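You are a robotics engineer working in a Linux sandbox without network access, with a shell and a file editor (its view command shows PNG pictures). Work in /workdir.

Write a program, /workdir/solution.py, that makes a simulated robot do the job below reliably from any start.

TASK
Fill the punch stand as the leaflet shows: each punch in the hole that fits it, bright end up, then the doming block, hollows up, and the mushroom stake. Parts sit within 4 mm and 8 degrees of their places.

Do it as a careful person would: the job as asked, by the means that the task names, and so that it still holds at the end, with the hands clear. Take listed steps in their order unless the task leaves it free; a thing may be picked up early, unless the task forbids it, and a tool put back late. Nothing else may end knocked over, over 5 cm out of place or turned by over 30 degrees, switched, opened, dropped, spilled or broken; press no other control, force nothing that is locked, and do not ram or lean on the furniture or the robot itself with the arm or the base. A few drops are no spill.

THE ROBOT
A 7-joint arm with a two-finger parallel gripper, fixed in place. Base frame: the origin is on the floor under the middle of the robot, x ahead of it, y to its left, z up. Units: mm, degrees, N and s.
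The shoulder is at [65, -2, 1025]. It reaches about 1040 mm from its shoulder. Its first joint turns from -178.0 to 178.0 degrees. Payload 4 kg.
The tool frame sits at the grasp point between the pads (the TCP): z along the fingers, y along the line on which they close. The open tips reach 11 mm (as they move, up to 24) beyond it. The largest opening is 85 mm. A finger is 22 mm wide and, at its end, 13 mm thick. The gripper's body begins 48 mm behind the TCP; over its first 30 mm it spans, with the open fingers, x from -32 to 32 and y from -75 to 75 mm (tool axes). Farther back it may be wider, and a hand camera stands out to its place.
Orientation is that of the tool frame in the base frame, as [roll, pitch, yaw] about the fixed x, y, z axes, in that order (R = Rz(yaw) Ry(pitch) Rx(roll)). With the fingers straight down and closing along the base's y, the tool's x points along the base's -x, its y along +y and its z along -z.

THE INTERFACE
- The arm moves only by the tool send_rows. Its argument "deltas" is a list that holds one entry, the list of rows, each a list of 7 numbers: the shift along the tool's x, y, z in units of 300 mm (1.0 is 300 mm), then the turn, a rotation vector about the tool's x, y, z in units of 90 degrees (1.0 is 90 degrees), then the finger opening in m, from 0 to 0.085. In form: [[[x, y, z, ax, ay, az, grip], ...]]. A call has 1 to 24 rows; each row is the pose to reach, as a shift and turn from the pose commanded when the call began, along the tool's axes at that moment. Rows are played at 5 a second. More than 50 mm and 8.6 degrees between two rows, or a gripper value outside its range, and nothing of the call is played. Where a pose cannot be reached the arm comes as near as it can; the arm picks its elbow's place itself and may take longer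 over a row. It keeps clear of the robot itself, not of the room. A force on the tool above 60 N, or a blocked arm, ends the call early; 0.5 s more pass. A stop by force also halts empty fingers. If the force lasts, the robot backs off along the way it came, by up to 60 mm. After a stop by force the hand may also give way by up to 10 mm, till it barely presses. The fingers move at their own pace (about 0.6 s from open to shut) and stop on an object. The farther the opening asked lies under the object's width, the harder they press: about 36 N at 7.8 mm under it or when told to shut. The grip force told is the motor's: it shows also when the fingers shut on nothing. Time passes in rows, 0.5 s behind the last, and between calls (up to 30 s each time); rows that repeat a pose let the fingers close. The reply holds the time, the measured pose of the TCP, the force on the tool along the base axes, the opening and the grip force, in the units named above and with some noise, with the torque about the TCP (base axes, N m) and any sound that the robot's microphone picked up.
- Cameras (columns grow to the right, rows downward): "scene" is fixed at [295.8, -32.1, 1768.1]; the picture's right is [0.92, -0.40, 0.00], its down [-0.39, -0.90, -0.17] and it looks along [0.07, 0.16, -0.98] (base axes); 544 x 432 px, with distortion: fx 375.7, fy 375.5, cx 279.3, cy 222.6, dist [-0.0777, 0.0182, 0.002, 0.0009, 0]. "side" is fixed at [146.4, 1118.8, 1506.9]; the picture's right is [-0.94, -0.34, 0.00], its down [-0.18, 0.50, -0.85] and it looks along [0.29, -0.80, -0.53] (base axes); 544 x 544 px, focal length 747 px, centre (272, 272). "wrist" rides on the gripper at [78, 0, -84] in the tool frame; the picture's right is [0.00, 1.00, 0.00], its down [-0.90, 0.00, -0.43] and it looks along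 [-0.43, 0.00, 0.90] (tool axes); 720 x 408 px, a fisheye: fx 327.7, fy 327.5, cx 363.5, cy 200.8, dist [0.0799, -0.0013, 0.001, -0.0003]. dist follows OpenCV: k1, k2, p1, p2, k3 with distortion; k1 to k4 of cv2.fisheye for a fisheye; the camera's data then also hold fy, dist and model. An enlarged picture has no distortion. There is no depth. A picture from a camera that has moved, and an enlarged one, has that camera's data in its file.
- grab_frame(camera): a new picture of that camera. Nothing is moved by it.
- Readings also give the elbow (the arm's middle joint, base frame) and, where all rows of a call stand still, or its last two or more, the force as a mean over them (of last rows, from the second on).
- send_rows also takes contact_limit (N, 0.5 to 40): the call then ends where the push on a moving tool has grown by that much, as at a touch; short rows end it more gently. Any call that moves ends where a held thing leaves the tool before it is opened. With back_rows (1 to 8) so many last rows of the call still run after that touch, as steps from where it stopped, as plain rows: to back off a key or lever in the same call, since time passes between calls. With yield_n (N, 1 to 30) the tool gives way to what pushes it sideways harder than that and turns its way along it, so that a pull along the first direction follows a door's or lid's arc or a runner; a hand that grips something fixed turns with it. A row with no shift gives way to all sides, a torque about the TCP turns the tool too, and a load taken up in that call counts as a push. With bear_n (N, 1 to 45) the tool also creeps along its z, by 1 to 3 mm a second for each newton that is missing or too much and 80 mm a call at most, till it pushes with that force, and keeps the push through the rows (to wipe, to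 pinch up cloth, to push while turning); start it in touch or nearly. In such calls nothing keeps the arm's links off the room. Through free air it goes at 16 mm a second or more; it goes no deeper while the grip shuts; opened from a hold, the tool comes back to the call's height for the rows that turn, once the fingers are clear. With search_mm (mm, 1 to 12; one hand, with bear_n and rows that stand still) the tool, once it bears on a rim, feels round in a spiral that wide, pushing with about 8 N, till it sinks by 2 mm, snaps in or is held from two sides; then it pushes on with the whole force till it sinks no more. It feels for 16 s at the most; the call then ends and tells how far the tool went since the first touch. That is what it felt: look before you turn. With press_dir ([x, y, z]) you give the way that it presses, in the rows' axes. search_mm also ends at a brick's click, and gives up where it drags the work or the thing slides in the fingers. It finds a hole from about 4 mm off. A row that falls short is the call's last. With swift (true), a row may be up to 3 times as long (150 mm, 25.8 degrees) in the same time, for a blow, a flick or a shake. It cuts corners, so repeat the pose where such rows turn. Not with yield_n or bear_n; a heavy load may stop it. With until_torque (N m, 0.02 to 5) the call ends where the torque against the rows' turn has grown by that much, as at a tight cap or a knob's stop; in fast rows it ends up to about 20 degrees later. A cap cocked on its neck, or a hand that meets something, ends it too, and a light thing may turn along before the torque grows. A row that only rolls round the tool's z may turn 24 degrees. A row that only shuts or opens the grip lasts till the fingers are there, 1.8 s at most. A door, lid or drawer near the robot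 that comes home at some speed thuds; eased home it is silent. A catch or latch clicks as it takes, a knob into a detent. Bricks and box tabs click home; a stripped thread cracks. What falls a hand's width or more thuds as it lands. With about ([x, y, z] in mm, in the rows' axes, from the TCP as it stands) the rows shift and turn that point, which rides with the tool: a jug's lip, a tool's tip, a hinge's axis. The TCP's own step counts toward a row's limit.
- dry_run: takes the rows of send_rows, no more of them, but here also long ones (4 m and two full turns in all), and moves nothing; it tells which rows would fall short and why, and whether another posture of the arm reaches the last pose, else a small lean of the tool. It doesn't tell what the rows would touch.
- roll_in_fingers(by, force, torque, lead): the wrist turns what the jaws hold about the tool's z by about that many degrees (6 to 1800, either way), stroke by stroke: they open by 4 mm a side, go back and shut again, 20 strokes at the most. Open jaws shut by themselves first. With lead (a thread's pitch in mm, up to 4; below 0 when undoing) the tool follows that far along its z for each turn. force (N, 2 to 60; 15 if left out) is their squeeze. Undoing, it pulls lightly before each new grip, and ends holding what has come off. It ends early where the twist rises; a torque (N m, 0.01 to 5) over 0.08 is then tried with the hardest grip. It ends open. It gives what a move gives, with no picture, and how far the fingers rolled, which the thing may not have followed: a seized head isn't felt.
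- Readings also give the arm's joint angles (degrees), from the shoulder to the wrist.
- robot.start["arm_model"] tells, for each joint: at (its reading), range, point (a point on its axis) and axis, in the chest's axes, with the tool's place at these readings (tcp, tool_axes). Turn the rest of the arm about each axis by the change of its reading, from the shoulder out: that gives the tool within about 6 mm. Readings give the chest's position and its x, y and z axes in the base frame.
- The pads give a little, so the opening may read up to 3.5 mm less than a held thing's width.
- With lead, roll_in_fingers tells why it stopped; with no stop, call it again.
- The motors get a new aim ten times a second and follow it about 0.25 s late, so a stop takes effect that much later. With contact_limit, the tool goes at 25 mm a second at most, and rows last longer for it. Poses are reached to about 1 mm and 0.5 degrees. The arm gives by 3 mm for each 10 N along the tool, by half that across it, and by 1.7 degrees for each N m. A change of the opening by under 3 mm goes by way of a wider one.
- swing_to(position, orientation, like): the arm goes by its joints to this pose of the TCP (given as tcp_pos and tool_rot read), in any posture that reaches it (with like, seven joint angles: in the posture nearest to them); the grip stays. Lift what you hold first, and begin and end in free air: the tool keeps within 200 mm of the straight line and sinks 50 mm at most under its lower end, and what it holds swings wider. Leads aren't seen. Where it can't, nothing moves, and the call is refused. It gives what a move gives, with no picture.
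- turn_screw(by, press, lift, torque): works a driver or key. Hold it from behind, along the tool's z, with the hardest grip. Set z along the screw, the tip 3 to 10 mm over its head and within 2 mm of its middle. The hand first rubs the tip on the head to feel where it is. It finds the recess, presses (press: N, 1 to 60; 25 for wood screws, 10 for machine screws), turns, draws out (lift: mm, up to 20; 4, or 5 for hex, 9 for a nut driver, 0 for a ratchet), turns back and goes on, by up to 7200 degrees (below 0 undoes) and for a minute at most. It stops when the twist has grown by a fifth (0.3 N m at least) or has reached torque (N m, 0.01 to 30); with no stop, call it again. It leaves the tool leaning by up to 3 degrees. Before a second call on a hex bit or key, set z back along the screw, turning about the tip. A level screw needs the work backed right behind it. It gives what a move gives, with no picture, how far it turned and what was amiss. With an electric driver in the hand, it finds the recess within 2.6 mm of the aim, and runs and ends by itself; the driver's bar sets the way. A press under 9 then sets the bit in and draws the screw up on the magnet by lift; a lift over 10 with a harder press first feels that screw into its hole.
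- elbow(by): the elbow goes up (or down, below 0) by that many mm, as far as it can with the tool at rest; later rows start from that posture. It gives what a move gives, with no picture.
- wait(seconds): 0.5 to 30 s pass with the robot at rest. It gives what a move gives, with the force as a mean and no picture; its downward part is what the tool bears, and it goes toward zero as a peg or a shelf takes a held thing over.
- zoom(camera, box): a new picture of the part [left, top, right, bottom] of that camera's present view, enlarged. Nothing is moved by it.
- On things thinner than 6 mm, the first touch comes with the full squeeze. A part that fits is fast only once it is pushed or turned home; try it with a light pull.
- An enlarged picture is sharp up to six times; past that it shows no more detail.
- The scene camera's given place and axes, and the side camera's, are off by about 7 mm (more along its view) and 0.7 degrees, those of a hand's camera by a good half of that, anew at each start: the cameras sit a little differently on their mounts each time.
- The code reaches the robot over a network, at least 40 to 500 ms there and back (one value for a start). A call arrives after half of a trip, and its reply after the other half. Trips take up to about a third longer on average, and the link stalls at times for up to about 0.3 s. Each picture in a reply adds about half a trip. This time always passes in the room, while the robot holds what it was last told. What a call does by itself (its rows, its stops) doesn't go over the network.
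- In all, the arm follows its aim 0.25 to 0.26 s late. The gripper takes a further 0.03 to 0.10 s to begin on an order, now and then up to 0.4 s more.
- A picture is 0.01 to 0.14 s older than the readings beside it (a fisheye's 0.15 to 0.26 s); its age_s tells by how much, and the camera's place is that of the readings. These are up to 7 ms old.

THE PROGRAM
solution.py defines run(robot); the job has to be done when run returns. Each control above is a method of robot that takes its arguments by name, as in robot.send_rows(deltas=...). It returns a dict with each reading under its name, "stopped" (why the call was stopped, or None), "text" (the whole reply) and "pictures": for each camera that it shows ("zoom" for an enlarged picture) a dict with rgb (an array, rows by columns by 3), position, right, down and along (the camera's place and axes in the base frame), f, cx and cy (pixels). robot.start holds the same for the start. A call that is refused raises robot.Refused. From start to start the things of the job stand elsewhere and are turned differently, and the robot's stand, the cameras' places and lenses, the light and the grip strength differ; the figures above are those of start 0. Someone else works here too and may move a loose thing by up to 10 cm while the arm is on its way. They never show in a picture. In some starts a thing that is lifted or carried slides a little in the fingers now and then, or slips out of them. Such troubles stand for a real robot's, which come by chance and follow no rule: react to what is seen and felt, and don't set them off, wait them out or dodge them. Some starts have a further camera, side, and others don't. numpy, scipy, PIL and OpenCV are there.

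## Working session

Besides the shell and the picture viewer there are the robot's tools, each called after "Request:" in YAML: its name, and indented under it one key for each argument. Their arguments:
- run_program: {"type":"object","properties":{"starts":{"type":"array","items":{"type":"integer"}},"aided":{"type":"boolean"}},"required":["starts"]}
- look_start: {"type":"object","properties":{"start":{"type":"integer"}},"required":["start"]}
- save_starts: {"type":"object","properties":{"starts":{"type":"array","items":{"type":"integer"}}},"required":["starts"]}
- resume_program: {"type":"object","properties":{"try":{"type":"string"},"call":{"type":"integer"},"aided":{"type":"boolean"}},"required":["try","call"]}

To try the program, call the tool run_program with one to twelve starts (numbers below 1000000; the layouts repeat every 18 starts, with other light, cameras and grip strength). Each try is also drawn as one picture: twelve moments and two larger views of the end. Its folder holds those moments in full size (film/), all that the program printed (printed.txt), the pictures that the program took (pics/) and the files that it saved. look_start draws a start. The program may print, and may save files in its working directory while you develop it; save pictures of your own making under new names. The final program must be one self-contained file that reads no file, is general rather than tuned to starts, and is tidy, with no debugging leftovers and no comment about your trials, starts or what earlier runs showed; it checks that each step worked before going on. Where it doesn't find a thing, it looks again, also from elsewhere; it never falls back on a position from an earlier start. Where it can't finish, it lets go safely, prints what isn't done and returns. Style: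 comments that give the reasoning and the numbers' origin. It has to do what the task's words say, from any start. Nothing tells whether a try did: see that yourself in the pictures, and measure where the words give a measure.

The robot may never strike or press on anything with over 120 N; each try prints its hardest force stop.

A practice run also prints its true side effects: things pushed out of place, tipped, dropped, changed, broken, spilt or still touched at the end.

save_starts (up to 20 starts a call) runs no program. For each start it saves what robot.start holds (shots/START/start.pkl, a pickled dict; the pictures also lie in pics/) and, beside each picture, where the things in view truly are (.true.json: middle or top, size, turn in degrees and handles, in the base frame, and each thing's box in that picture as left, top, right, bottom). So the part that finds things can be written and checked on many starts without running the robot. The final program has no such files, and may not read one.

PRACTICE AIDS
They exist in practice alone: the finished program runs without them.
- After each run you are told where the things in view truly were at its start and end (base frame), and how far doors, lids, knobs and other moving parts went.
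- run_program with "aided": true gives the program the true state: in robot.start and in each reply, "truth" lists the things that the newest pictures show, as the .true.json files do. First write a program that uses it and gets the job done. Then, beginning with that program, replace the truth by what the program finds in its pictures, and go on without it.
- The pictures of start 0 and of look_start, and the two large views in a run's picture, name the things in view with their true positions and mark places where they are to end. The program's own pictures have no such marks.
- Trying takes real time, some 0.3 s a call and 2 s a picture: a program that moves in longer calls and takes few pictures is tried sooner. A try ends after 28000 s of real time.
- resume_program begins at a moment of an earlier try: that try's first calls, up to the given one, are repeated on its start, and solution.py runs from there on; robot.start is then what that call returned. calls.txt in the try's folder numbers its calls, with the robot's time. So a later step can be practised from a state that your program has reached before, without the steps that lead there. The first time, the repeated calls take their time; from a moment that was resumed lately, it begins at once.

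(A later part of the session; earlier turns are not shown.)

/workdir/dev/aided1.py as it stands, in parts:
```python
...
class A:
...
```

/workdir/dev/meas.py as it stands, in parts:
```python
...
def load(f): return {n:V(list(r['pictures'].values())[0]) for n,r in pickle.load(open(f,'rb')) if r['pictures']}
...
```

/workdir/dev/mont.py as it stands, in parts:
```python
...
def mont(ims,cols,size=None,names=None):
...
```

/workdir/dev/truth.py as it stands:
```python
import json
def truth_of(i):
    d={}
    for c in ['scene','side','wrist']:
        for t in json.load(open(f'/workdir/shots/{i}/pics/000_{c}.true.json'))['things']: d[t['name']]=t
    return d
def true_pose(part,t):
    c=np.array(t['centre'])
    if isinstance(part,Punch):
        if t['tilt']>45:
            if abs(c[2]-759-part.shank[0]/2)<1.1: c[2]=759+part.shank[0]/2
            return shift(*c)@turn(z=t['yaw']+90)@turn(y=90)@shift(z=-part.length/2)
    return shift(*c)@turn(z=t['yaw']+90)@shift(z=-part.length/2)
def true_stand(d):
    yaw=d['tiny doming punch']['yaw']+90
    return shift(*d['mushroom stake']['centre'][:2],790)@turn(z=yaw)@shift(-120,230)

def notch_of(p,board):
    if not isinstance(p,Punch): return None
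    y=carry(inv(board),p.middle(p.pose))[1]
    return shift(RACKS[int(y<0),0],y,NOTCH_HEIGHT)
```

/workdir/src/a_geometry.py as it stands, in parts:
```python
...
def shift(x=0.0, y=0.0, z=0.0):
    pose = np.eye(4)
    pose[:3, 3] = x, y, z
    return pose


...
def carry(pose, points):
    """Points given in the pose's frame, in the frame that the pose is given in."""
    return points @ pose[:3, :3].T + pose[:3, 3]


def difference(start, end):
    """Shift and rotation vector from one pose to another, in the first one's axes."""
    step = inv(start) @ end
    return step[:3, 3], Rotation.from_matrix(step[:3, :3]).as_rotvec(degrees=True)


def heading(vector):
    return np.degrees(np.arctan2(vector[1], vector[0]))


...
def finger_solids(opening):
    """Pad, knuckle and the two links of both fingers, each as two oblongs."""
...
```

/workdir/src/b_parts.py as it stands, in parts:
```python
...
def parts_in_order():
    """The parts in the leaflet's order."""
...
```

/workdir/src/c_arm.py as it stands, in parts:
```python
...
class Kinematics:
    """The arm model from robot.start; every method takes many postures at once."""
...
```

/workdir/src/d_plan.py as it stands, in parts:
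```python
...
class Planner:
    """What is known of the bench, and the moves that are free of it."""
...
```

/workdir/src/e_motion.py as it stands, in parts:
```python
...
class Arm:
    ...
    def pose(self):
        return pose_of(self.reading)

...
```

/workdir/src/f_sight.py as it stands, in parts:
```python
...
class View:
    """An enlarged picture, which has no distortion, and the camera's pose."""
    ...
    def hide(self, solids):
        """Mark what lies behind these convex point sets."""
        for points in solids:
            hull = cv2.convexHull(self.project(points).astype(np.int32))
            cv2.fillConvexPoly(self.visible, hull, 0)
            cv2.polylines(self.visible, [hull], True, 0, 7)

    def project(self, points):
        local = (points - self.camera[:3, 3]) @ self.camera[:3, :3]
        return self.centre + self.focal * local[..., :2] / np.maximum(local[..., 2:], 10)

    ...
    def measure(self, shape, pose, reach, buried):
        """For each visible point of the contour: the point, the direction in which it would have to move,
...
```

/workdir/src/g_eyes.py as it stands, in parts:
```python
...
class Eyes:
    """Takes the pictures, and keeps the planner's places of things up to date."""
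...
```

```bash
cd /workdir && cat src/g_eyes.py dev/p1.py dev/aided1.py dev/show.py
```

```text
# ---------------------------------------------------------------- finding things

GOOD_FIT = 0.55     # quality; the true shape gets 0.65 to 0.9, a wrong place under 0.45


class Eyes:
    """Takes the pictures, and keeps the planner's places of things up to date."""

    def __init__(self, arm, planner):
        self.arm, self.planner = arm, planner
        self.mount = np.eye(4)      # the wrist camera's true pose in the frame that it is said to have
        self.plain = 0.0            # yellowness of mat and wood; steel has 0.2 less, brass 0.5 more
        holes = [part.hole for part in planner.parts]
        self.stand = Fixture([centred(*STAND_SIZE[:2], 0)] + [centred(*h[2:], 0) + [*h[:2], 0] for h in holes if len(h) == 4],
                             [ring(h[2] / 2, 0, 20) + [*h[:2], 0] for h in holes if len(h) == 3])
        self.board = Fixture([centred(*MAT_SIZE, 0)] + [oblong(a[0], b[0], a[1], b[1], b[2]) for a, b in RAILS])

    def picture(self, camera, box):
        return self.arm.robot.zoom(camera=camera, box=[int(edge) for edge in box])['pictures']['zoom']

    def snap(self, target, radius):
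        """A wrist picture of what lies within `radius` of the target, from where the arm rests."""
        lens, tool = self.arm.robot.start['pictures']['wrist'], self.arm.pose
        ray = carry(inv(tool @ CAMERA), target)
        # In a fisheye picture, distances from the centre go with the angle from its axis.
        middle = [lens['cx'], lens['cy']] + lens['f'] * ray[:2] / norm(ray) / np.sinc(np.arccos(ray[2] / norm(ray)) / np.pi)
        half, size = lens['f'] * np.arctan(radius / norm(ray)), lens['rgb'].shape[1::-1]
        middle = np.clip(middle, 20, np.subtract(size, 20))
        view = View(self.picture('wrist', np.clip([*middle - half, *middle + half], 0, size * 2)), self.mount)
        view.hide(carry(tool, np.vstack(solid)) for solid in finger_solids(self.arm.reading['gripper_width']))
        view.target, view.radius = target, radius
        return view

    def look(self, target, radius, tilt=0, yaws=None):
        self.arm.travel(self.planner.vantage(target, 200 + 0.75 * radius, tilt, yaws, self.arm.posture))
        self.arm.call('wait', seconds=0.5)      # the picture is up to 0.26 s old
        return self.snap(target, radius)

    # ---- the board and the stand

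    def glimpse_board(self):
        """The board's rough pose from the scene camera: a green oblong, its x away from the robot."""
        height, width = self.arm.robot.start['pictures']['scene']['rgb'].shape[:2]
        view = View(self.picture('scene', (0, 0, width, height)))
        chart, places = view.from_above(np.clip(-view.redness / 0.35 - 0.3, 0, 1), np.array([200, 0, BOARD_TOP]), 1100, 8)
        # The template is the mat without the stand's footprint.
        mat = [oblong(-179, 179, 120, 364, 0), oblong(-179, 179, -364, -120, 0),
               oblong(-179, -115, -120, 120, 0), oblong(65, 179, -120, 120, 0)]
        _, place, angles = matches(chart, places, mat, 30, 1, 3)[0]
        board = shift(*place) @ turn(z=angles[0])
        return board if board[:3, 0] @ (place - self.planner.arm.shoulder) > 0 else board @ turn(z=180)

    def find_stand(self, view):
        """The stand's pose in a wide view, or None: an oblong of wood on the green, with its holes."""
        middle = np.array([*view.target[:2], self.planner.board[2, 3] + STAND_SIZE[2]])
        chart, places = view.from_above(np.clip(view.redness / 0.4 + 0.5, 0, 1) - 0.5, middle, 320, 4)
        fits = [fit(self.stand, shift(*place) @ turn(z=angle), [view], 12, (20, 20, 10, 0.3, 0.3, 5))
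                for _, place, angles in matches(chart, places, [centred(*STAND_SIZE[:2], 0)], 20, 2, 3) for angle in angles]
        best = max(fits, key=lambda match: match.score)
        return best.pose if best.quality > GOOD_FIT else None

    def calibrate(self, views):
        """Fit the camera's mount together with the stand, which is level, in views from several sides."""
        match = fit(self.stand, self.planner.stand, views, 10, (10, 10, 10, 0.05, 0.05, 3), calibrate=True)
        if min(fit(self.stand, match.pose, [view], 1, [0.01] * 6).quality for view in views) < GOOD_FIT:
            raise Setback('the views of the stand do not agree')
        self.mount, self.planner.stand = match.mount, match.pose
        self.plain = np.median(views[0].from_above(views[0].yellowness, match.pose[:3, 3], 90, 2)[0])

    def fit_board(self, views):
        """The stand mostly sits 25 before the board's middle; else the scene camera's guess is the nearer."""
        under = self.planner.stand @ shift(25, 0, -STAND_SIZE[2])
        glimpsed = shift(*self.planner.board[:2, 3], under[2, 3]) @ turn(z=heading(self.planner.board[:3, 0]))
        fits = [fit(self.board, guess, views, reach, (reach, reach, 0.01, 0.01, 0.01, 2))
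                for guess, reach in ((under, 2.5), (glimpsed, 20))]
        self.planner.board = max(fits, key=lambda match: match.score).pose

    # ---- the parts

    def metal(self, part, view):
        """How much each pixel looks like the part; brass may also glare as white as steel."""
        steel = np.clip((self.plain - view.yellowness) / 0.15 - 0.3, 0, 1)
        brass = np.clip((view.yellowness - self.plain) / 0.25 - 0.5, 0, 1)
        return (steel if part.colour == 'steel' else np.maximum(brass, 0.7 * steel)).astype(np.float32)

    def candidates(self, part, view, count):
        """(contrast, pose) for what looks like the part from above; its height is left open."""
        found = []
        for lying in part.lying:
            lying = lying @ shift(z=-part.length / 2)
            outlines = [carry(lying, solid) for solid in part.solids]
            top, bottom = (extreme(np.vstack(outlines)[:, 2]) for extreme in (max, min))
            middle = np.array([*view.target[:2], self.planner.board[2, 3] + top - bottom])
            chart, places = view.from_above(self.metal(part, view), middle, 1.4 * view.radius, view.radius / 90)
            found += [(contrast, shift(*place) @ shift(z=8 - top) @ turn(z=angle) @ lying)
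                      for contrast, place, angles in matches(chart, places, outlines, 6, count)
                      for angle in angles if contrast > 0.25]
        return found

    def triangulate(self, part, pose, views):
        """Slide a candidate along the first view's ray, and tip it, until it covers metal in all views."""
        middle = part.middle(pose)
        ray = views[0].camera[:3, 3] - middle
        lying = abs(pose[2, 2]) < 0.5 and not isinstance(part, Block)
        poses = np.array([shift(*ray * rise / ray[2]) @ shift(*middle) @ turn(*np.cross(pose[:3, 2], [0, 0, tip]))
                          @ shift(*-middle) @ pose @ shift(z=along)
                          for tip in ((0, -7, 7, -14, 14, -22, 22, -30, 30, -40, 40) if lying else (0,))
                          for along in ((0, -5, 5) if abs(tip) > 20 else (0,)) for rise in range(-27, 64, 3)])
        scores = 0
        for view in views:
            points, normals = view.contour(part, pose, 3)
            outward = normals @ view.camera[:3, :2].T @ pose[:3, :3]
            metal = self.metal(part, view) * view.visible
            for offset in (-2, 2):
                probes = (points + offset * outward) @ poses[:, :3, :3].transpose(0, 2, 1) + poses[:, None, :3, 3]
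                scores = scores - offset * view.sample(metal, view.project(probes)).mean(1)
        return poses[scores.argmax()]

    def refit(self, part, pose, views, reach=4, leeway=(5, 5, 5, 6, 6, 6)):
        buried = self.planner.buried(part, pose)
        return fit(part, pose, views, reach, leeway, buried=buried + 3 if buried else -np.inf)

    def recognise(self, views):
        """Update the places of the loose parts that two views show, and give those parts."""
        fits = []
        for part in self.planner.parts:
            if part.done or part.pose is not None and not views[0].sees(part.middle(part.pose)[None])[0]:
                continue
            guesses = self.planner.likely_poses(part) if part.pose is None else [part.pose]
            tried = [self.refit(part, guess, views) for guess in guesses if views[0].sees(part.middle(guess)[None])[0]]
            if part.pose is None or tried[0].quality < GOOD_FIT + 0.1:
                tried += [self.refit(part, self.triangulate(part, pose, views), views)
                          for _, pose in self.candidates(part, views[0], 3)]
            fits += [(match, part) for match in tried if match.quality > GOOD_FIT]
        found = []
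        for match, part in sorted(fits, key=lambda pair: -pair[0].score):
            if part not in found and all(norm(part.middle(match.pose) - p.middle(p.pose)) > 12 for p in found):
                part.pose = part.upright(match.pose)
                found.append(part)
        return found


import pickle,time,sys,json,glob
for f in sorted(glob.glob('src/[a-g]_*.py')): exec(compile(open(f).read(),f,'exec'))
exec(open('dev/truth.py').read())
np.set_printoptions(precision=2,suppress=True,linewidth=170)
class FA: pass
def view_of(e,mount,radius):
    p=dict(e['pic']); p['rgb']=cv2.imdecode(p['png'],1); v=View(p,mount)
    if 'tool' in e: v.hide(carry(e['tool'],np.vstack(s)) for s in finger_solids(e['width']))
    ray=v.camera[:3,:3]@np.r_[(360-v.centre)/v.focal,1]; v.target=v.camera[:3,3]+ray*(765-v.camera[2,3])/ray[2]; v.radius=radius
    return v
def setup(run,i):
    L=pickle.load(open(run+'/log.pkl','rb')); st=pickle.load(open(f'shots/{i}/start.pkl','rb'))
    parts=parts_in_order(); P=Planner(Kinematics(st),parts); arm=FA(); arm.robot=FA(); arm.robot.start=st; E=Eyes(arm,P)
    p=dict(L[0]['pic']); p['rgb']=cv2.imdecode(p['png'],1); E.picture=lambda *a:p
    t=time.time(); P.board=E.glimpse_board(); S=true_stand(truth_of(i)); print('board',*difference(S@shift(25,0,-45),P.board),time.time()-t)
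    wide=[view_of(e,np.eye(4),240) for e in L if e['tag']=='wide']
    t=time.time(); P.stand=E.find_stand(wide[2]); print('stand',*difference(S,P.stand),time.time()-t)
    t=time.time(); E.calibrate([view_of(e,np.eye(4),150) for e in L if e['tag']=='stand']); print('cal',*difference(S,P.stand),'mount',*difference(np.eye(4),E.mount),E.plain,time.time()-t)
    wide=[view_of(e,E.mount,240) for e in L if e['tag']=='wide']
    E.fit_board(wide); print('board',*difference(S@shift(25,0,-45),P.board))
    return L,P,E,wide
if __name__=='__main__':
  for run,i in (('runs/006_start0',0),('runs/006_start8',8)):
    L,P,E,wide=setup(run,i); d=truth_of(i)
    t=time.time(); print([(round(float(c),2),P.parts[8].middle(p).round()) for c,p in sorted([x for v in wide for x in E.candidates(P.parts[8],v,2)],key=lambda x:-x[0])[:40:4]],time.time()-t)
    old=E.refit; log=[]
    def refit(part,*a,**k):
        m=old(part,*a,**k); log.append((part,m)); return m
    E.refit=refit
    for n,e in enumerate(L):
        if e['tag']=='top':
            t=time.time(); log.clear(); found=E.recognise([view_of(x,E.mount,120) for x in L[n:n+2]]); print('fits',len(log),round(time.time()-t,1))
            for p in found:
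                T=true_pose(p,d[p.name]); near=sorted([(round(m.score),round(float(m.quality),2),q.name[:6],int(np.sign(m.pose[:3,2]@T[:3,2]))) for q,m in log if norm(q.middle(m.pose)-p.middle(p.pose))<15],reverse=True)
                print('  ',p.name,p.middle(p.pose)-d[p.name]['centre'],difference(T,p.pose)[1].round(1),near[:5])
            print('   elsewhere',sorted([round(float(m.quality),2) for q,m in log if all(norm(q.middle(m.pose)-p.middle(p.pose))>15 for p in found)])[-4:])
import json, pickle, time
np.set_printoptions(precision=1,suppress=True,linewidth=200)
def true_pose(part,t):
    c=np.array(t['centre'],float)
    if isinstance(part,Punch):
        if t['tilt']>45:
            if abs(c[2]-759-part.shank[0]/2)<1.1: c[2]=759+part.shank[0]/2
            return shift(*c)@turn(z=t['yaw']+90)@turn(y=90)@shift(z=-part.length/2)
    return shift(*c)@turn(z=t['yaw']+90)@shift(z=-part.length/2)
class A:
    def __init__(s,robot):
        s.r=robot; s.parts=parts_in_order(); s.P=Planner(Kinematics(robot.start),s.parts); s.arm=Arm(robot,s.P); s.log=[]
        s.truth={t['name']:t for t in robot.start['truth']}
        d=s.truth; yaw=d['tiny doming punch']['yaw']+90
        s.P.stand=shift(*d['mushroom stake']['centre'][:2],790)@turn(z=yaw)@shift(-120,230); s.P.board=s.P.stand@shift(25,0,-45)
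        for p in s.parts:
            p.pose=true_pose(p,d[p.name])
            if isinstance(p,Punch):
                y=carry(inv(s.P.board),p.middle(p.pose))[1]; p.notch=shift(RACKS[int(y<0),0],y,NOTCH_HEIGHT)
    def st(s,tag):
        r=s.arm.reading; print('   ',tag,r['t'],r['tcp_pos'],r['tool_rot'],'F',r['force'],r['ft_torque'],'w',r['gripper_width'],r['gripper_force'],r['stopped'],np.array(r['joint angles']).round())
    def snap(s,tag,target,radius,**extra):
        lens=s.r.start['pictures']['wrist']; d=carry(inv(s.arm.pose@CAMERA),target)
        th=np.arctan2(norm(d[:2]),d[2]); mid=np.array([lens['cx'],lens['cy']])+lens['f']*th*(1+0.08*th**2)*d[:2]/max(norm(d[:2]),1e-6)
        h=lens['f']*np.arctan(radius/norm(d)); box=np.clip(np.r_[mid-h,mid+h],0,[720,408,720,408])
        r=s.r.zoom(camera='wrist',box=[int(b) for b in box]); p=r['pictures']['zoom']
        for t in r.get('truth',[]): s.truth[t['name']]=t
        q=dict(p); q['png']=cv2.imencode('.png',q.pop('rgb'))[1]
        s.log.append(dict(tag=tag,pic=q,tool=s.arm.pose,width=s.arm.reading['gripper_width'],truth=r.get('truth'),poses=[p.pose for p in s.parts],stand=s.P.stand,**extra))
    def look(s,tag,target,radius,tilt,yaw=None,dist=300):
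        s.arm.travel(s.P.vantage(target,dist,tilt,yaw,s.arm.posture)); s.arm.call('wait',seconds=0.5); s.snap(tag,target,radius)
    def survey(s):
        B=s.P.board; y0=heading(B[:3,0])
        r=s.r.zoom(camera='scene',box=[0,0,544,432]); q=dict(r['pictures']['zoom']); q['png']=cv2.imencode('.png',q.pop('rgb'))[1]; s.log.append(dict(tag='scene',pic=q))
        for y in (255,-255,0): s.look('wide',carry(B,np.array([0,y,15.])),240,0,None,380)
        c=s.P.stand[:3,3]
        for tilt,yaw in ((0,0),(30,90),(30,0),(30,-90)): s.look('stand',c,150,tilt,y0+yaw)
        for t in (carry(B,np.array([-55,255,20.])),carry(B,np.array([-55,-255,20.])),s.parts[9].middle(s.parts[9].pose),s.parts[8].middle(s.parts[8].pose)):
            s.look('top',t,120,0); s.look('side',t,120,40,y0+90*np.sign(carry(inv(B),t)[1]))
    def one(s,k,part):
        arm=s.arm
        t=time.time(); leg,seated=s.P.plan(part,arm.posture); g=leg.grasp
        print(part.name,'seat' if seated else 'rest',g.family,round(g.cost,1),leg.short,'plan',round(time.time()-t,1))
        arm.grip(g.width+GAP); arm.travel(leg.before); pick=part.pose@g.pose; s.st('before')
        arm.settle(pick@shift(z=-STAND_OFF)); s.snap('before',part.middle(part.pose),62,k=k)
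        print('    truth',s.truth[part.name])
        new=true_pose(part,s.truth[part.name])
        if norm(part.middle(new)-part.middle(part.pose))>4:
            print('MOVED'); part.pose=new; return False
        arm.move(pick,contact_limit=12); s.st('at'); arm.settle(pick)
        w=arm.grip(0); s.st('shut'); arm.held=w; hold=inv(part.pose)@arm.pose
        arm.move(shift(z=s.P.lift(part,part.pose))@arm.pose,step=8); s.st('lifted')
        s.snap('held',part.middle(arm.pose@inv(hold)),62,k=k,hold=hold); print('    truth',s.truth[part.name],part.middle(arm.pose@inv(hold)))
        arm.travel(leg.over,part,hold); s.st('over')
        hover=shift(z=s.P.lift(part,leg.goal))@leg.goal
        arm.settle(hover@hold); s.snap('over',part.middle(hover),75,k=k,hold=hold); print('    truth',s.truth[part.name],part.middle(arm.pose@inv(hold)))
        err=np.array(s.truth[part.name]['centre'])-part.middle(arm.pose@inv(hold))
        if norm(err)>1.5:
            print('    CORRECT',err); hold=inv(shift(*err)@arm.pose@inv(hold))@arm.pose; arm.settle(hover@hold)
        end=shift(z=leg.short if leg.short else -2)@leg.goal@hold
        arm.move(end,step=3,contact_limit=8); s.st('down'); print('    left',(arm.pose-leg.goal@hold)[:3,3])
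        arm.grip(g.width+GAP); s.st('open')
        part.pose=leg.goal
        arm.move(arm.pose@shift(z=-STAND_OFF),step=8); s.st('back'); arm.call('wait',seconds=0.5)
        s.snap('after',part.middle(part.pose),62,k=k); print('    truth',s.truth[part.name],part.middle(part.pose))
        if not seated:
            if not isinstance(part,Punch): part.pose=true_pose(part,s.truth[part.name])
            else: part.pose=shift(*(np.array(s.truth[part.name]['centre'])-part.middle(part.pose))*[1,1,0])@part.pose
        return seated
def run(robot):
    a=A(robot)
    try:
        a.survey()
        for k,part in enumerate(a.parts):
            for i in range(3):
                try:
                    if a.one(k,part): break
                except Setback as e:
                    print('SETBACK',e); a.st('setback'); print(a.arm.reading['text'])
                    if 'cannot take' in str(e): break
                    a.arm.call('wait',seconds=1); a.arm.grip(a.arm.reading['gripper_width']+12 if a.arm.reading['gripper_width']>3 else 40); a.arm.move(shift(z=60)@a.arm.pose)
                    r=robot.grab_frame(camera='scene'); print([t for t in r['truth'] if t['name']==part.name]); break
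        a.look('end',a.P.stand[:3,3],160,20)
    finally:
        pickle.dump(a.log,open('log.pkl','wb'))
import sys,pickle,cv2,numpy as np
sys.path.insert(0,'dev'); from mont import mont
L=pickle.load(open(sys.argv[1]+'/log.pkl','rb')); tags=sys.argv[5].split(',')
S=[(i,e) for i,e in enumerate(L) if e['tag'] in tags or str(i) in tags]
a=int(sys.argv[6]) if len(sys.argv)>6 else 0
S=S[a:a+(int(sys.argv[7]) if len(sys.argv)>7 else 24)]
cv2.imwrite(sys.argv[2],mont([cv2.imdecode(e['pic']['png'],1)[...,::-1] for i,e in S],int(sys.argv[3]),int(sys.argv[4]),[f"{i} {e['tag']} {e.get('k','')}" for i,e in S]))
```

```bash
cd /workdir && cat dev/truth.py dev/mont.py dev/k2.py dev/k5.py; export OMP_NUM_THREADS=1 OPENBLAS_NUM_THREADS=1; python3 dev/show.py runs/006_start0 v/a.png 4 400 wide,stand,top,side 0 16; python3 dev/p1.py 2>&1 | tail -20
```

```text
import json
def truth_of(i):
    d={}
    for c in ['scene','side','wrist']:
        for t in json.load(open(f'/workdir/shots/{i}/pics/000_{c}.true.json'))['things']: d[t['name']]=t
    return d
def true_pose(part,t):
    c=np.array(t['centre'])
    if isinstance(part,Punch):
        if t['tilt']>45:
            if abs(c[2]-759-part.shank[0]/2)<1.1: c[2]=759+part.shank[0]/2
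            return shift(*c)@turn(z=t['yaw']+90)@turn(y=90)@shift(z=-part.length/2)
    return shift(*c)@turn(z=t['yaw']+90)@shift(z=-part.length/2)
def true_stand(d):
    yaw=d['tiny doming punch']['yaw']+90
    return shift(*d['mushroom stake']['centre'][:2],790)@turn(z=yaw)@shift(-120,230)

def notch_of(p,board):
    if not isinstance(p,Punch): return None
    y=carry(inv(board),p.middle(p.pose))[1]
    return shift(RACKS[int(y<0),0],y,NOTCH_HEIGHT)
import cv2,numpy as np,pickle,sys
def mont(ims,cols,size=None,names=None):
    h=max(i.shape[0] for i in ims); w=max(i.shape[1] for i in ims)
    out=[]
    for k,i in enumerate(ims):
        c=np.zeros((h,w,3),np.uint8); c[:i.shape[0],:i.shape[1]]=i
        if size: c=cv2.resize(c,(size,size*h//w),interpolation=cv2.INTER_AREA)
        if names: cv2.putText(c,str(names[k]),(4,16),0,0.55,(0,255,255),1)
        out.append(c)
    while len(out)%cols: out.append(np.zeros_like(out[0]))
    return np.vstack([np.hstack(out[i:i+cols]) for i in range(0,len(out),cols)])
if __name__=='__main__':
    L=dict(pickle.load(open(sys.argv[1],'rb')))
    names=[n for n in sys.argv[5:] if n in L]
    cv2.imwrite(sys.argv[2],mont([list(L[n]['pictures'].values())[0]['rgb'][...,::-1] for n in names],int(sys.argv[3]),int(sys.argv[4]),names))
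import pickle,time,sys
for f in 'a_geometry b_parts c_arm d_plan'.split(): exec(open(f'src/{f}.py').read())
exec(open('dev/truth.py').read())
np.set_printoptions(precision=0,suppress=True,linewidth=170)
for i in map(int,sys.argv[1:]):
    st=pickle.load(open(f'shots/{i}/start.pkl','rb')); K=Kinematics(st); d=truth_of(i)
    parts=parts_in_order(); P=Planner(K,parts); P.stand=true_stand(d); P.board=P.stand@shift(25,0,-45)
    for p in parts:
        p.pose=true_pose(p,d[p.name]); p.notch=notch_of(p,P.board)
    now=np.array(st['joint angles']); print('== start',i,P.stand[:2,3])
    for p in parts:
        for k in range(3):
            t=time.time()
            try: leg,seated=P.plan(p,now)
            except Setback as e: print('  ',p.name,'FAIL'); p.pose=p.seats(P.stand)[0]; break
            T=leg.goal@leg.grasp.pose
            print('  ',p.name[:6],'seat' if seated else 'REST',leg.grasp.family,round(leg.grasp.cost,1),'sh',leg.short,'az',round(heading(P.stand[:3,:3].T@T[:3,2])),leg.before,leg.over,round(time.time()-t,1))
            p.pose=leg.goal; now=leg.over
            if seated: break
# Monte Carlo: a part dropped somewhere; can the planner get it seated?
import pickle,time,sys
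for f in 'a_geometry b_parts c_arm d_plan'.split(): exec(open(f'src/{f}.py').read())
exec(open('dev/truth.py').read())
np.set_printoptions(precision=0,suppress=True,linewidth=170)
parts=parts_in_order()
for seed in range(int(sys.argv[1]),int(sys.argv[2])):
    rng=np.random.default_rng(seed); i=rng.integers(18); k=rng.integers(10)
    st=pickle.load(open(f'shots/{i}/start.pkl','rb')); K=Kinematics(st); d=truth_of(i)
    P=Planner(K,parts); P.stand=true_stand(d); P.board=P.stand@shift(25,0,-45)
    for p in parts:
        p.pose=true_pose(p,d[p.name]); p.notch=notch_of(p,P.board)
    for p in parts[:k]: p.pose=p.seats(P.stand)[0]
    p=parts[k]; ob=P.obstacles(but=p); home=p.middle(p.pose); seat=p.middle(p.seats(P.stand)[0])
    while True:
        c=home+(seat-home)*rng.uniform(0,1)**2+rng.normal(0,35,3)
        ly=p.lying[0] if k<8 and rng.uniform()<0.8 else p.lying[rng.integers(len(p.lying))]
        T=shift(*c)@turn(z=rng.uniform(0,360))@ly@shift(z=-p.length/2)
        if p.is_round: T=T@turn(y=-2)
        low=carry(T,np.vstack(p.solids))[:,2].min(); b=carry(inv(P.stand),c)
        z=790 if abs(b[0])<85 and abs(b[1])<115 else 762.6 if abs(b[0]+30)<12 and 165<abs(b[1])<345 else 745 if abs(b[0]-25)<185 and abs(b[1])<370 else 730
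        T=shift(z=z-low)@T
        if ob.distance(carry(shift(z=3)@T,p.points))>0 and b[0]>-160: break
    p.pose=T; now=np.array(st['joint angles']); out=[]; t=time.time()
    for n in range(4):
        try: leg,seated=P.plan(p,now)
        except Setback as e: out.append('FAIL'); break
        out.append((leg.grasp.family[:3],round(float(leg.grasp.cost),1),'seat' if seated else 'rest')); p.pose=leg.goal; now=leg.over
        if seated: break
    print(seed,i,p.name[:12],b[:2],z,'yaw',round(heading(P.stand[:3,:3].T@T[:3,2])),out,round(time.time()-t),flush=True)
board [-2. -2.  0.] [0. 0. 0.] 2.2674520015716553
stand [4.27 4.19 2.21] [-0.11 -0.04  0.09] 1.494412899017334
Traceback (most recent call last):
  File "/workdir/dev/p1.py", line 24, in <module>
    L,P,E,wide=setup(run,i); d=truth_of(i)
               ~~~~~^^^^^^^
  File "/workdir/dev/p1.py", line 18, in setup
    t=time.time(); E.calibrate([view_of(e,np.eye(4),150) for e in L if e['tag']=='stand']); print('cal',*difference(S,P.stand),'mount',*difference(np.eye(4),E.mount),E.plain,time.time()-t)
                   ~~~~~~~~~~~^^^^^^^^^^^^^^^^^^^^^^^^^^^^^^^^^^^^^^^^^^^^^^^^^^^^^^^^^^^^
  File "src/g_eyes.py", line 66, in calibrate
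    raise Setback('the views of the stand do not agree')
Setback: the views of the stand do not agree
```

View /workdir/v/a.png

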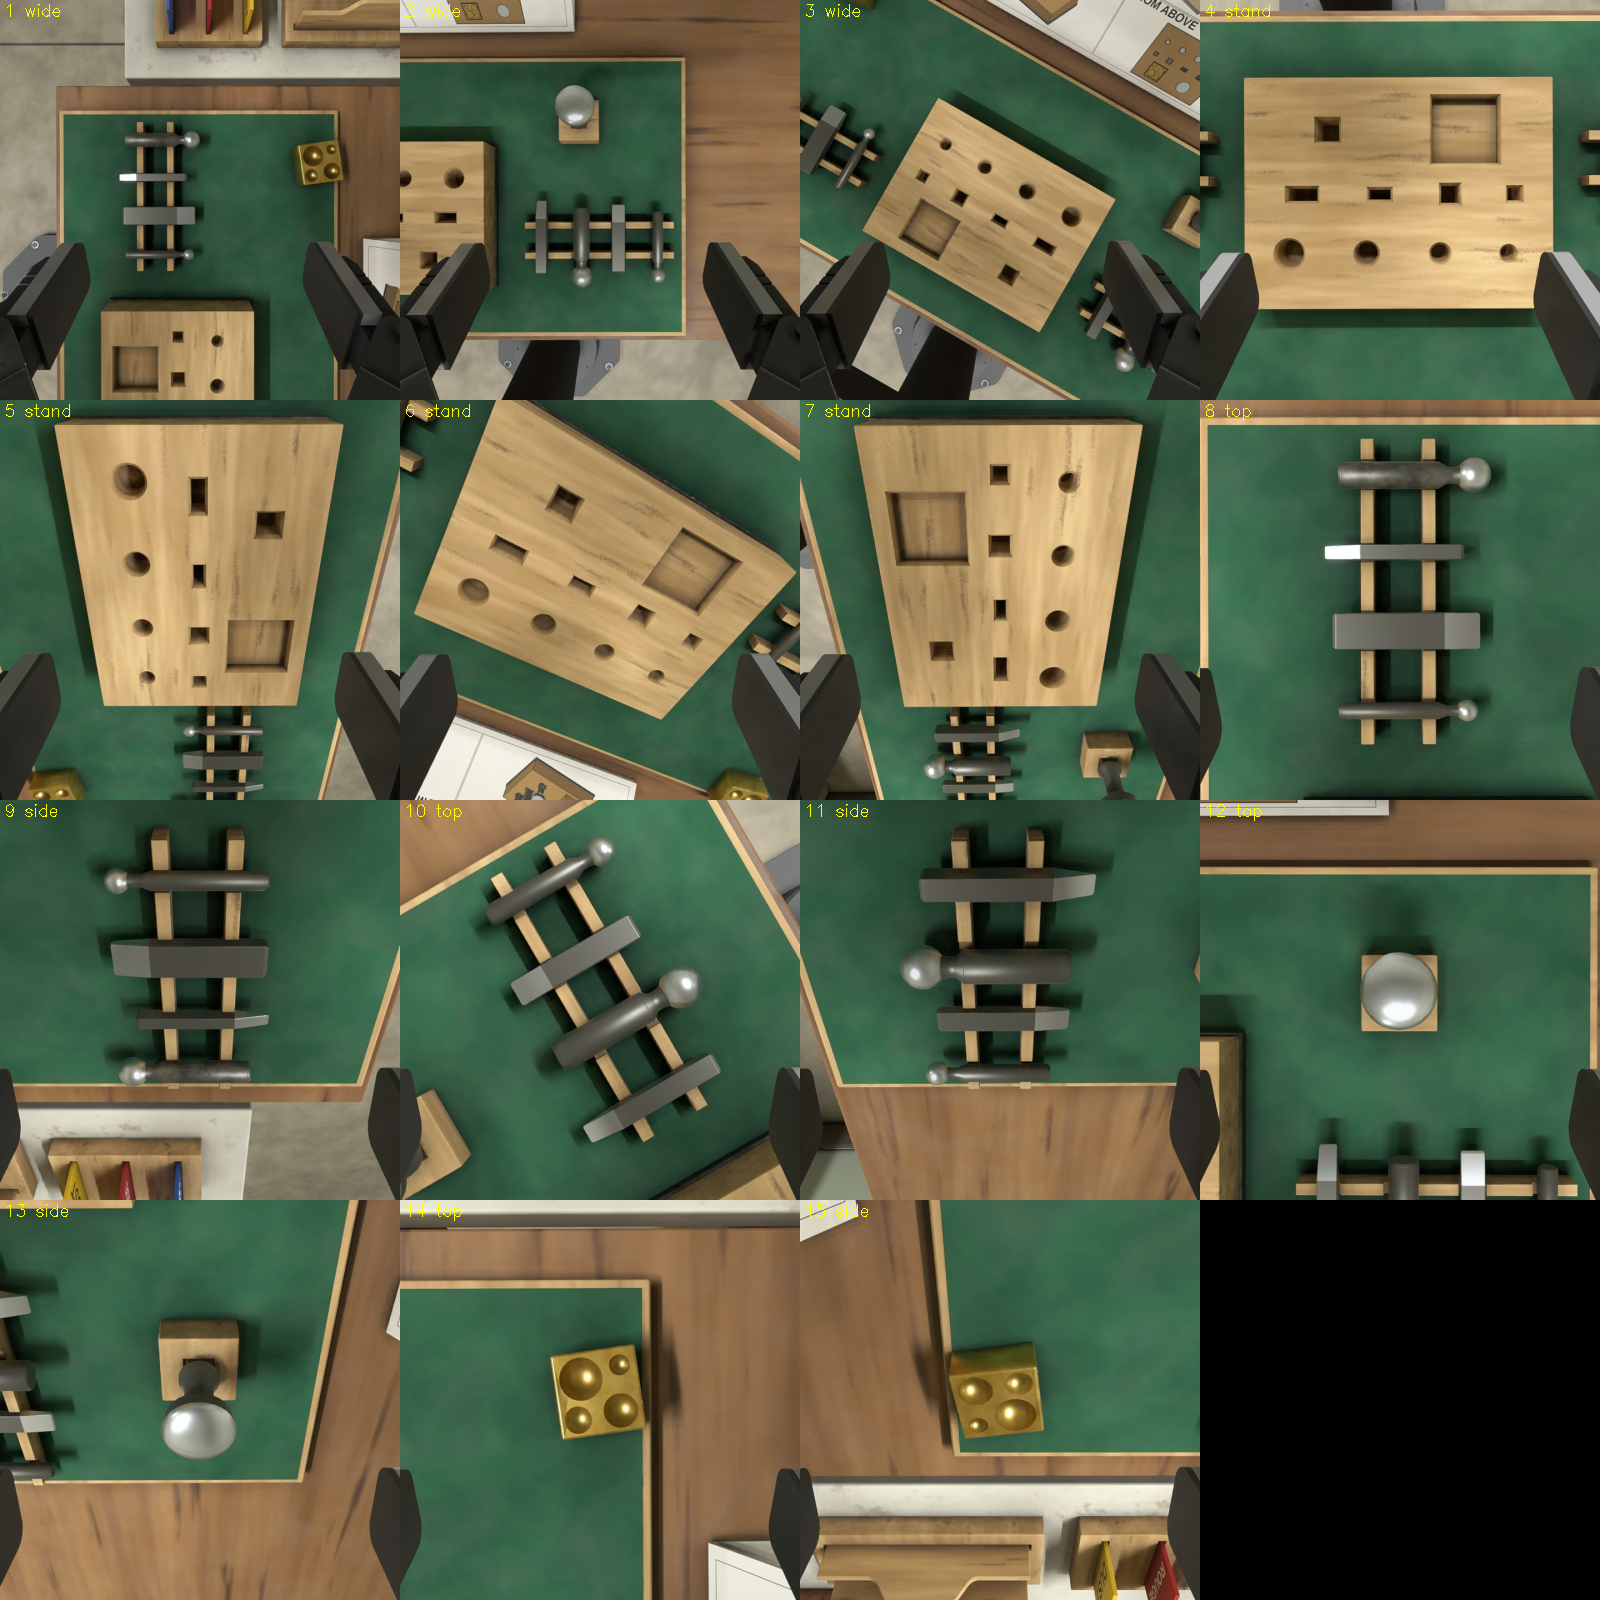

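```bash
cd /workdir && export OMP_NUM_THREADS=1 OPENBLAS_NUM_THREADS=1; cat > dev/p0.py <<'EOF'
import pickle,time,sys,json,glob
for f in sorted(glob.glob('src/[a-h]_*.py')): exec(compile(open(f).read(),f,'exec'))
exec(open('dev/truth.py').read())
sys.path.insert(0,'dev'); from mont import mont
np.set_printoptions(precision=2,suppress=True,linewidth=170)
class FA: pass
def view_of(e,mount,radius):
    p=dict(e['pic']); p['rgb']=cv2.imdecode(p['png'],1); v=View(p,mount)
    if 'tool' in e: v.hide(carry(e['tool'],np.vstack(s)) for s in finger_solids(e['width']))
    ray=v.camera[:3,:3]@np.r_[(360-v.centre)/v.focal,1]; v.target=v.camera[:3,3]+ray*(765-v.camera[2,3])/ray[2]; v.radius=radius
    return v
def draw(v,items,reach=0.55):
    im=np.ascontiguousarray(v.image[...,::-1].clip(0,255).astype(np.uint8))
    for shape,pose,*b in items:
        local,_,off,s=v.measure(shape,pose,reach,b[0] if b else -np.inf)
        for p,x in zip(v.project(carry(v.camera,local)),s):
            cv2.circle(im,(int(p[0]*16),int(p[1]*16)),24,(0,int(255*x),int(255*(1-x))),-1,cv2.LINE_AA,4)
    return im
EOF
cat > dev/p2.py <<'EOF'
exec(open('dev/p0.py').read())
ims=[]
for run,i in (('runs/006_start0',0),('runs/006_start8',8)):
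    L=pickle.load(open(run+'/log.pkl','rb')); st=pickle.load(open(f'shots/{i}/start.pkl','rb'))
    parts=parts_in_order(); P=Planner(Kinematics(st),parts); arm=FA(); E=Eyes(arm,P); S=true_stand(truth_of(i))
    V=[view_of(e,np.eye(4),150) for e in L if e['tag']=='stand']
    m=fit(E.stand,S@shift(4,4,2),V,10,(10,10,10,0.05,0.05,3),calibrate=True)
    print(m.quality,*difference(S,m.pose),*difference(np.eye(4),m.mount),[fit(E.stand,m.pose,[v],1,[0.01]*6).quality for v in V])
    ims+=[draw(v,[(E.stand,m.pose)]) for v in V]
cv2.imwrite('v/a.png',mont(ims[:3]+ims[4:7],3))
EOF
python3 dev/p2.py
```

```text
0.781854 [ 0.1   0.04 -0.64] [-0.   -0.   -0.83] [2.97 5.43 2.57] [-0.06 -0.28  0.86] [np.float32(0.7858777), np.float32(0.81214756), np.float32(0.7325013), np.float32(0.79166955)]
0.7779303 [ 0.21 -0.08 -0.04] [ 0.   -0.01 -0.21] [ 0.27 -2.4   1.34] [0.04 0.08 0.33] [np.float32(0.77557975), np.float32(0.79112715), np.float32(0.7315087), np.float32(0.8111516)]
```

View /workdir/v/a.png

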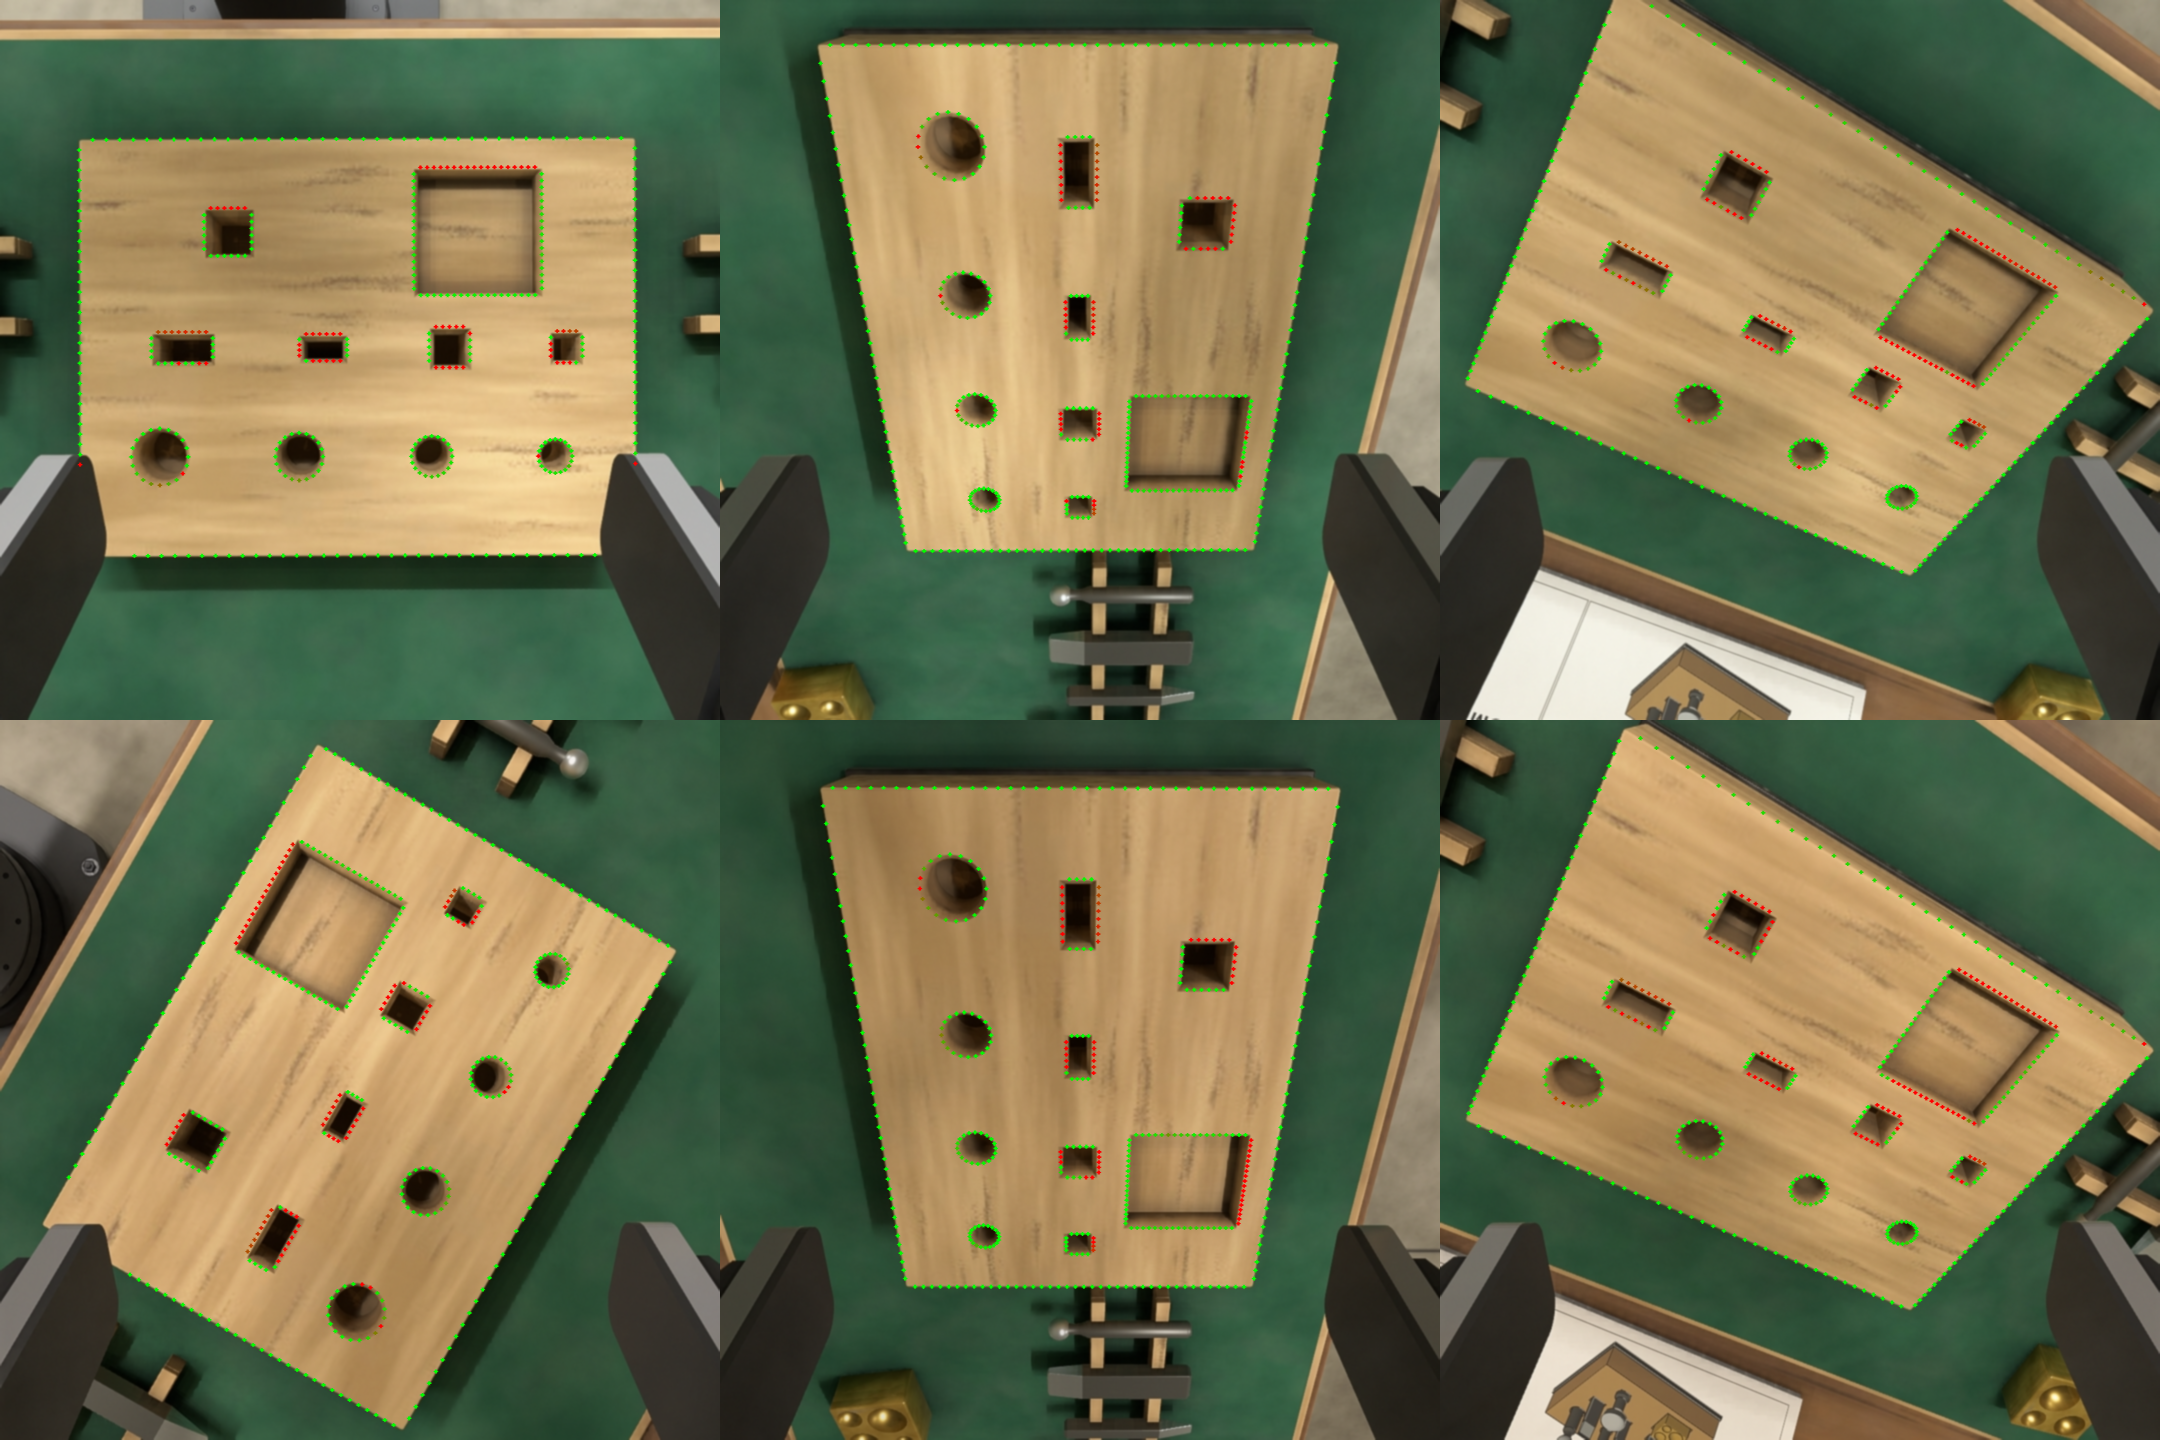

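```bash
cd /workdir && export OMP_NUM_THREADS=1 OPENBLAS_NUM_THREADS=1; cat > dev/p2.py <<'EOF'
exec(open('dev/p0.py').read())
for run,i in (('runs/006_start0',0),('runs/006_start8',8)):
    L=pickle.load(open(run+'/log.pkl','rb')); st=pickle.load(open(f'shots/{i}/start.pkl','rb'))
    parts=parts_in_order(); P=Planner(Kinematics(st),parts); arm=FA(); E=Eyes(arm,P); S=true_stand(truth_of(i))
    V=[view_of(e,np.eye(4),150) for e in L if e['tag']=='stand']
    print([ (round(np.degrees(np.arccos(-v.told[2,2]))), round(heading(-v.told[:3,1]))) for v in V])
    W=[view_of(e,np.eye(4),150) for e in L if e['tag'] in('wide',)]
    for vs in (V,V+W):
        for v in vs: v.camera=v.told
        m=fit(E.stand,S@shift(4,4,2),vs,10,(10,10,10,0.05,0.05,3),calibrate=True)
        print(m.quality,*difference(S,m.pose),*difference(np.eye(4),m.mount))
    res=[]
    for line,nrm in E.stand.marks[:28]:
        f=FA(); f.solids=(); f.marks=[(line,nrm)]; o=[]
        d=line[-1]-line[0]; d/=norm(d); out=np.array([d[1],-d[0],0])
        for v in V:
            local,push,off,s=v.measure(f,m.pose,1.6,-1e9)
            if len(s) and s.mean()>0.5:
                w=push@v.camera[:3,:3].T@m.pose[:3,:3]@out
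                o.append(np.median(off/w))
        res.append((np.abs(out)@line[0]+np.median(o)*out.sum(),np.median(o)))
    res=np.array(res).reshape(7,4,2)
    for r in res: print('x',r[[0,2],0],'y',r[[1,3],0],'mid',r[[0,2],0].mean().round(2),r[[1,3],0].mean().round(2),'size',abs(r[0,0]-r[2,0]).round(2),abs(r[1,0]-r[3,0]).round(2),r[:,1])
    for h,(line,nrm) in zip([p.hole for p in parts[:4]],E.stand.marks[28:]):
        f=FA(); f.solids=(); f.marks=[(line,nrm)]; A=[];b=[]
        for v in V:
            local,push,off,s=v.measure(f,m.pose,1.6,-1e9)
            pts=carry(inv(m.pose)@v.camera,local); w=push@v.camera[:3,:3].T@m.pose[:3,:3]; rad=pts-[h[0],h[1],0]; rad/=norm(rad,axis=1)[:,None]
            A.append(np.c_[w[:,:2],(w*rad).sum(1)]*s[:,None]); b.append(off*s)
        print(h,np.linalg.lstsq(np.vstack(A),np.concatenate(b))[0])
EOF
python3 dev/p2.py
```

```text
[(0, 180), (30, -90), (30, -150), (30, 90)]
0.781854 [ 0.1   0.04 -0.64] [-0.   -0.   -0.83] [2.97 5.43 2.57] [-0.06 -0.28  0.86]
0.7930261 [ 0.08 -0.02 -0.9 ] [ 0.   -0.    0.03] [0.95 5.79 2.91] [0.03 0.11 0.1 ]
x [-89.92  89.95] y [-119.87  119.98] mid 0.01 0.05 size 179.87 239.85 [0.08 0.13 0.05 0.02]
x [-5.72  6.07] y [83.52 97.03] mid 0.17 90.28 size 11.78 13.51 [ 1.08 -0.13  0.73  0.22]
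x [-7.77  7.82] y [31.44 48.05] mid 0.03 39.74 size 15.58 16.61 [1.03 0.34 0.98 0.65]
x [-4.78  4.86] y [-24.51  -4.75] mid 0.04 -14.63 size 9.64 19.76 [1.02 0.49 0.94 0.35]
x [-5.74  5.81] y [-88.51 -62.04] mid 0.03 -75.28 size 11.55 26.47 [ 1.06  0.49  0.99 -0.36]
x [-76.72 -22.94] y [24.6  79.76] mid -49.83 52.18 size 53.78 55.16 [ 0.88 -0.    0.54  0.04]
x [-59.44 -40.17] y [-65.52 -44.99] mid -49.81 -55.26 size 19.27 20.54 [ 0.86  0.58  0.47 -0.51]
(47.2, 85.45, 14.6) [ 0.09 -0.12 -0.06]
(47.2, 32.1, 17.6) [-0.13 -0.09 -0.19]
(47.2, -25.2, 20.6) [-0.03  0.15 -0.11]
(47.2, -85.5, 24.6) [-0.12  0.16 -0.15]
[(0, 120), (30, -90), (30, -150), (30, 90)]
0.7779303 [ 0.21 -0.08 -0.04] [ 0.   -0.01 -0.21] [ 0.27 -2.4   1.34] [0.04 0.08 0.33]
0.8116234 [ 0.19 -0.06 -0.24] [ 0.03 -0.02  0.05] [-1.09 -2.42  1.6 ] [0.05 0.33 0.14]
x [-89.9   89.97] y [-120.04  120.04] mid 0.03 -0.0 size 179.88 240.08 [ 0.1  -0.04  0.03 -0.04]
x [-5.68  6.01] y [83.6  97.17] mid 0.16 90.38 size 11.69 13.56 [ 1.12 -0.05  0.79  0.08]
x [-7.73  7.79] y [31.41 48.14] mid 0.03 39.77 size 15.53 16.73 [1.07 0.31 1.01 0.56]
x [-4.74  4.77] y [-24.47  -4.73] mid 0.01 -14.6 size 9.51 19.74 [1.06 0.53 1.03 0.33]
x [-5.74  5.77] y [-88.56 -62.02] mid 0.01 -75.29 size 11.51 26.55 [ 1.06  0.44  1.03 -0.38]
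x [-76.66 -22.9 ] y [24.52 79.85] mid -49.78 52.19 size 53.75 55.33 [ 0.94 -0.08  0.5  -0.05]
x [-59.42 -40.16] y [-65.48 -44.91] mid -49.79 -55.2 size 19.27 20.57 [ 0.88  0.62  0.46 -0.59]
(47.2, 85.45, 14.6) [ 0.12 -0.19 -0.03]
(47.2, 32.1, 17.6) [-0.08 -0.1  -0.13]
(47.2, -25.2, 20.6) [-0.02  0.06 -0.06]
(47.2, -85.5, 24.6) [-0.11  0.03 -0.1 ]
```

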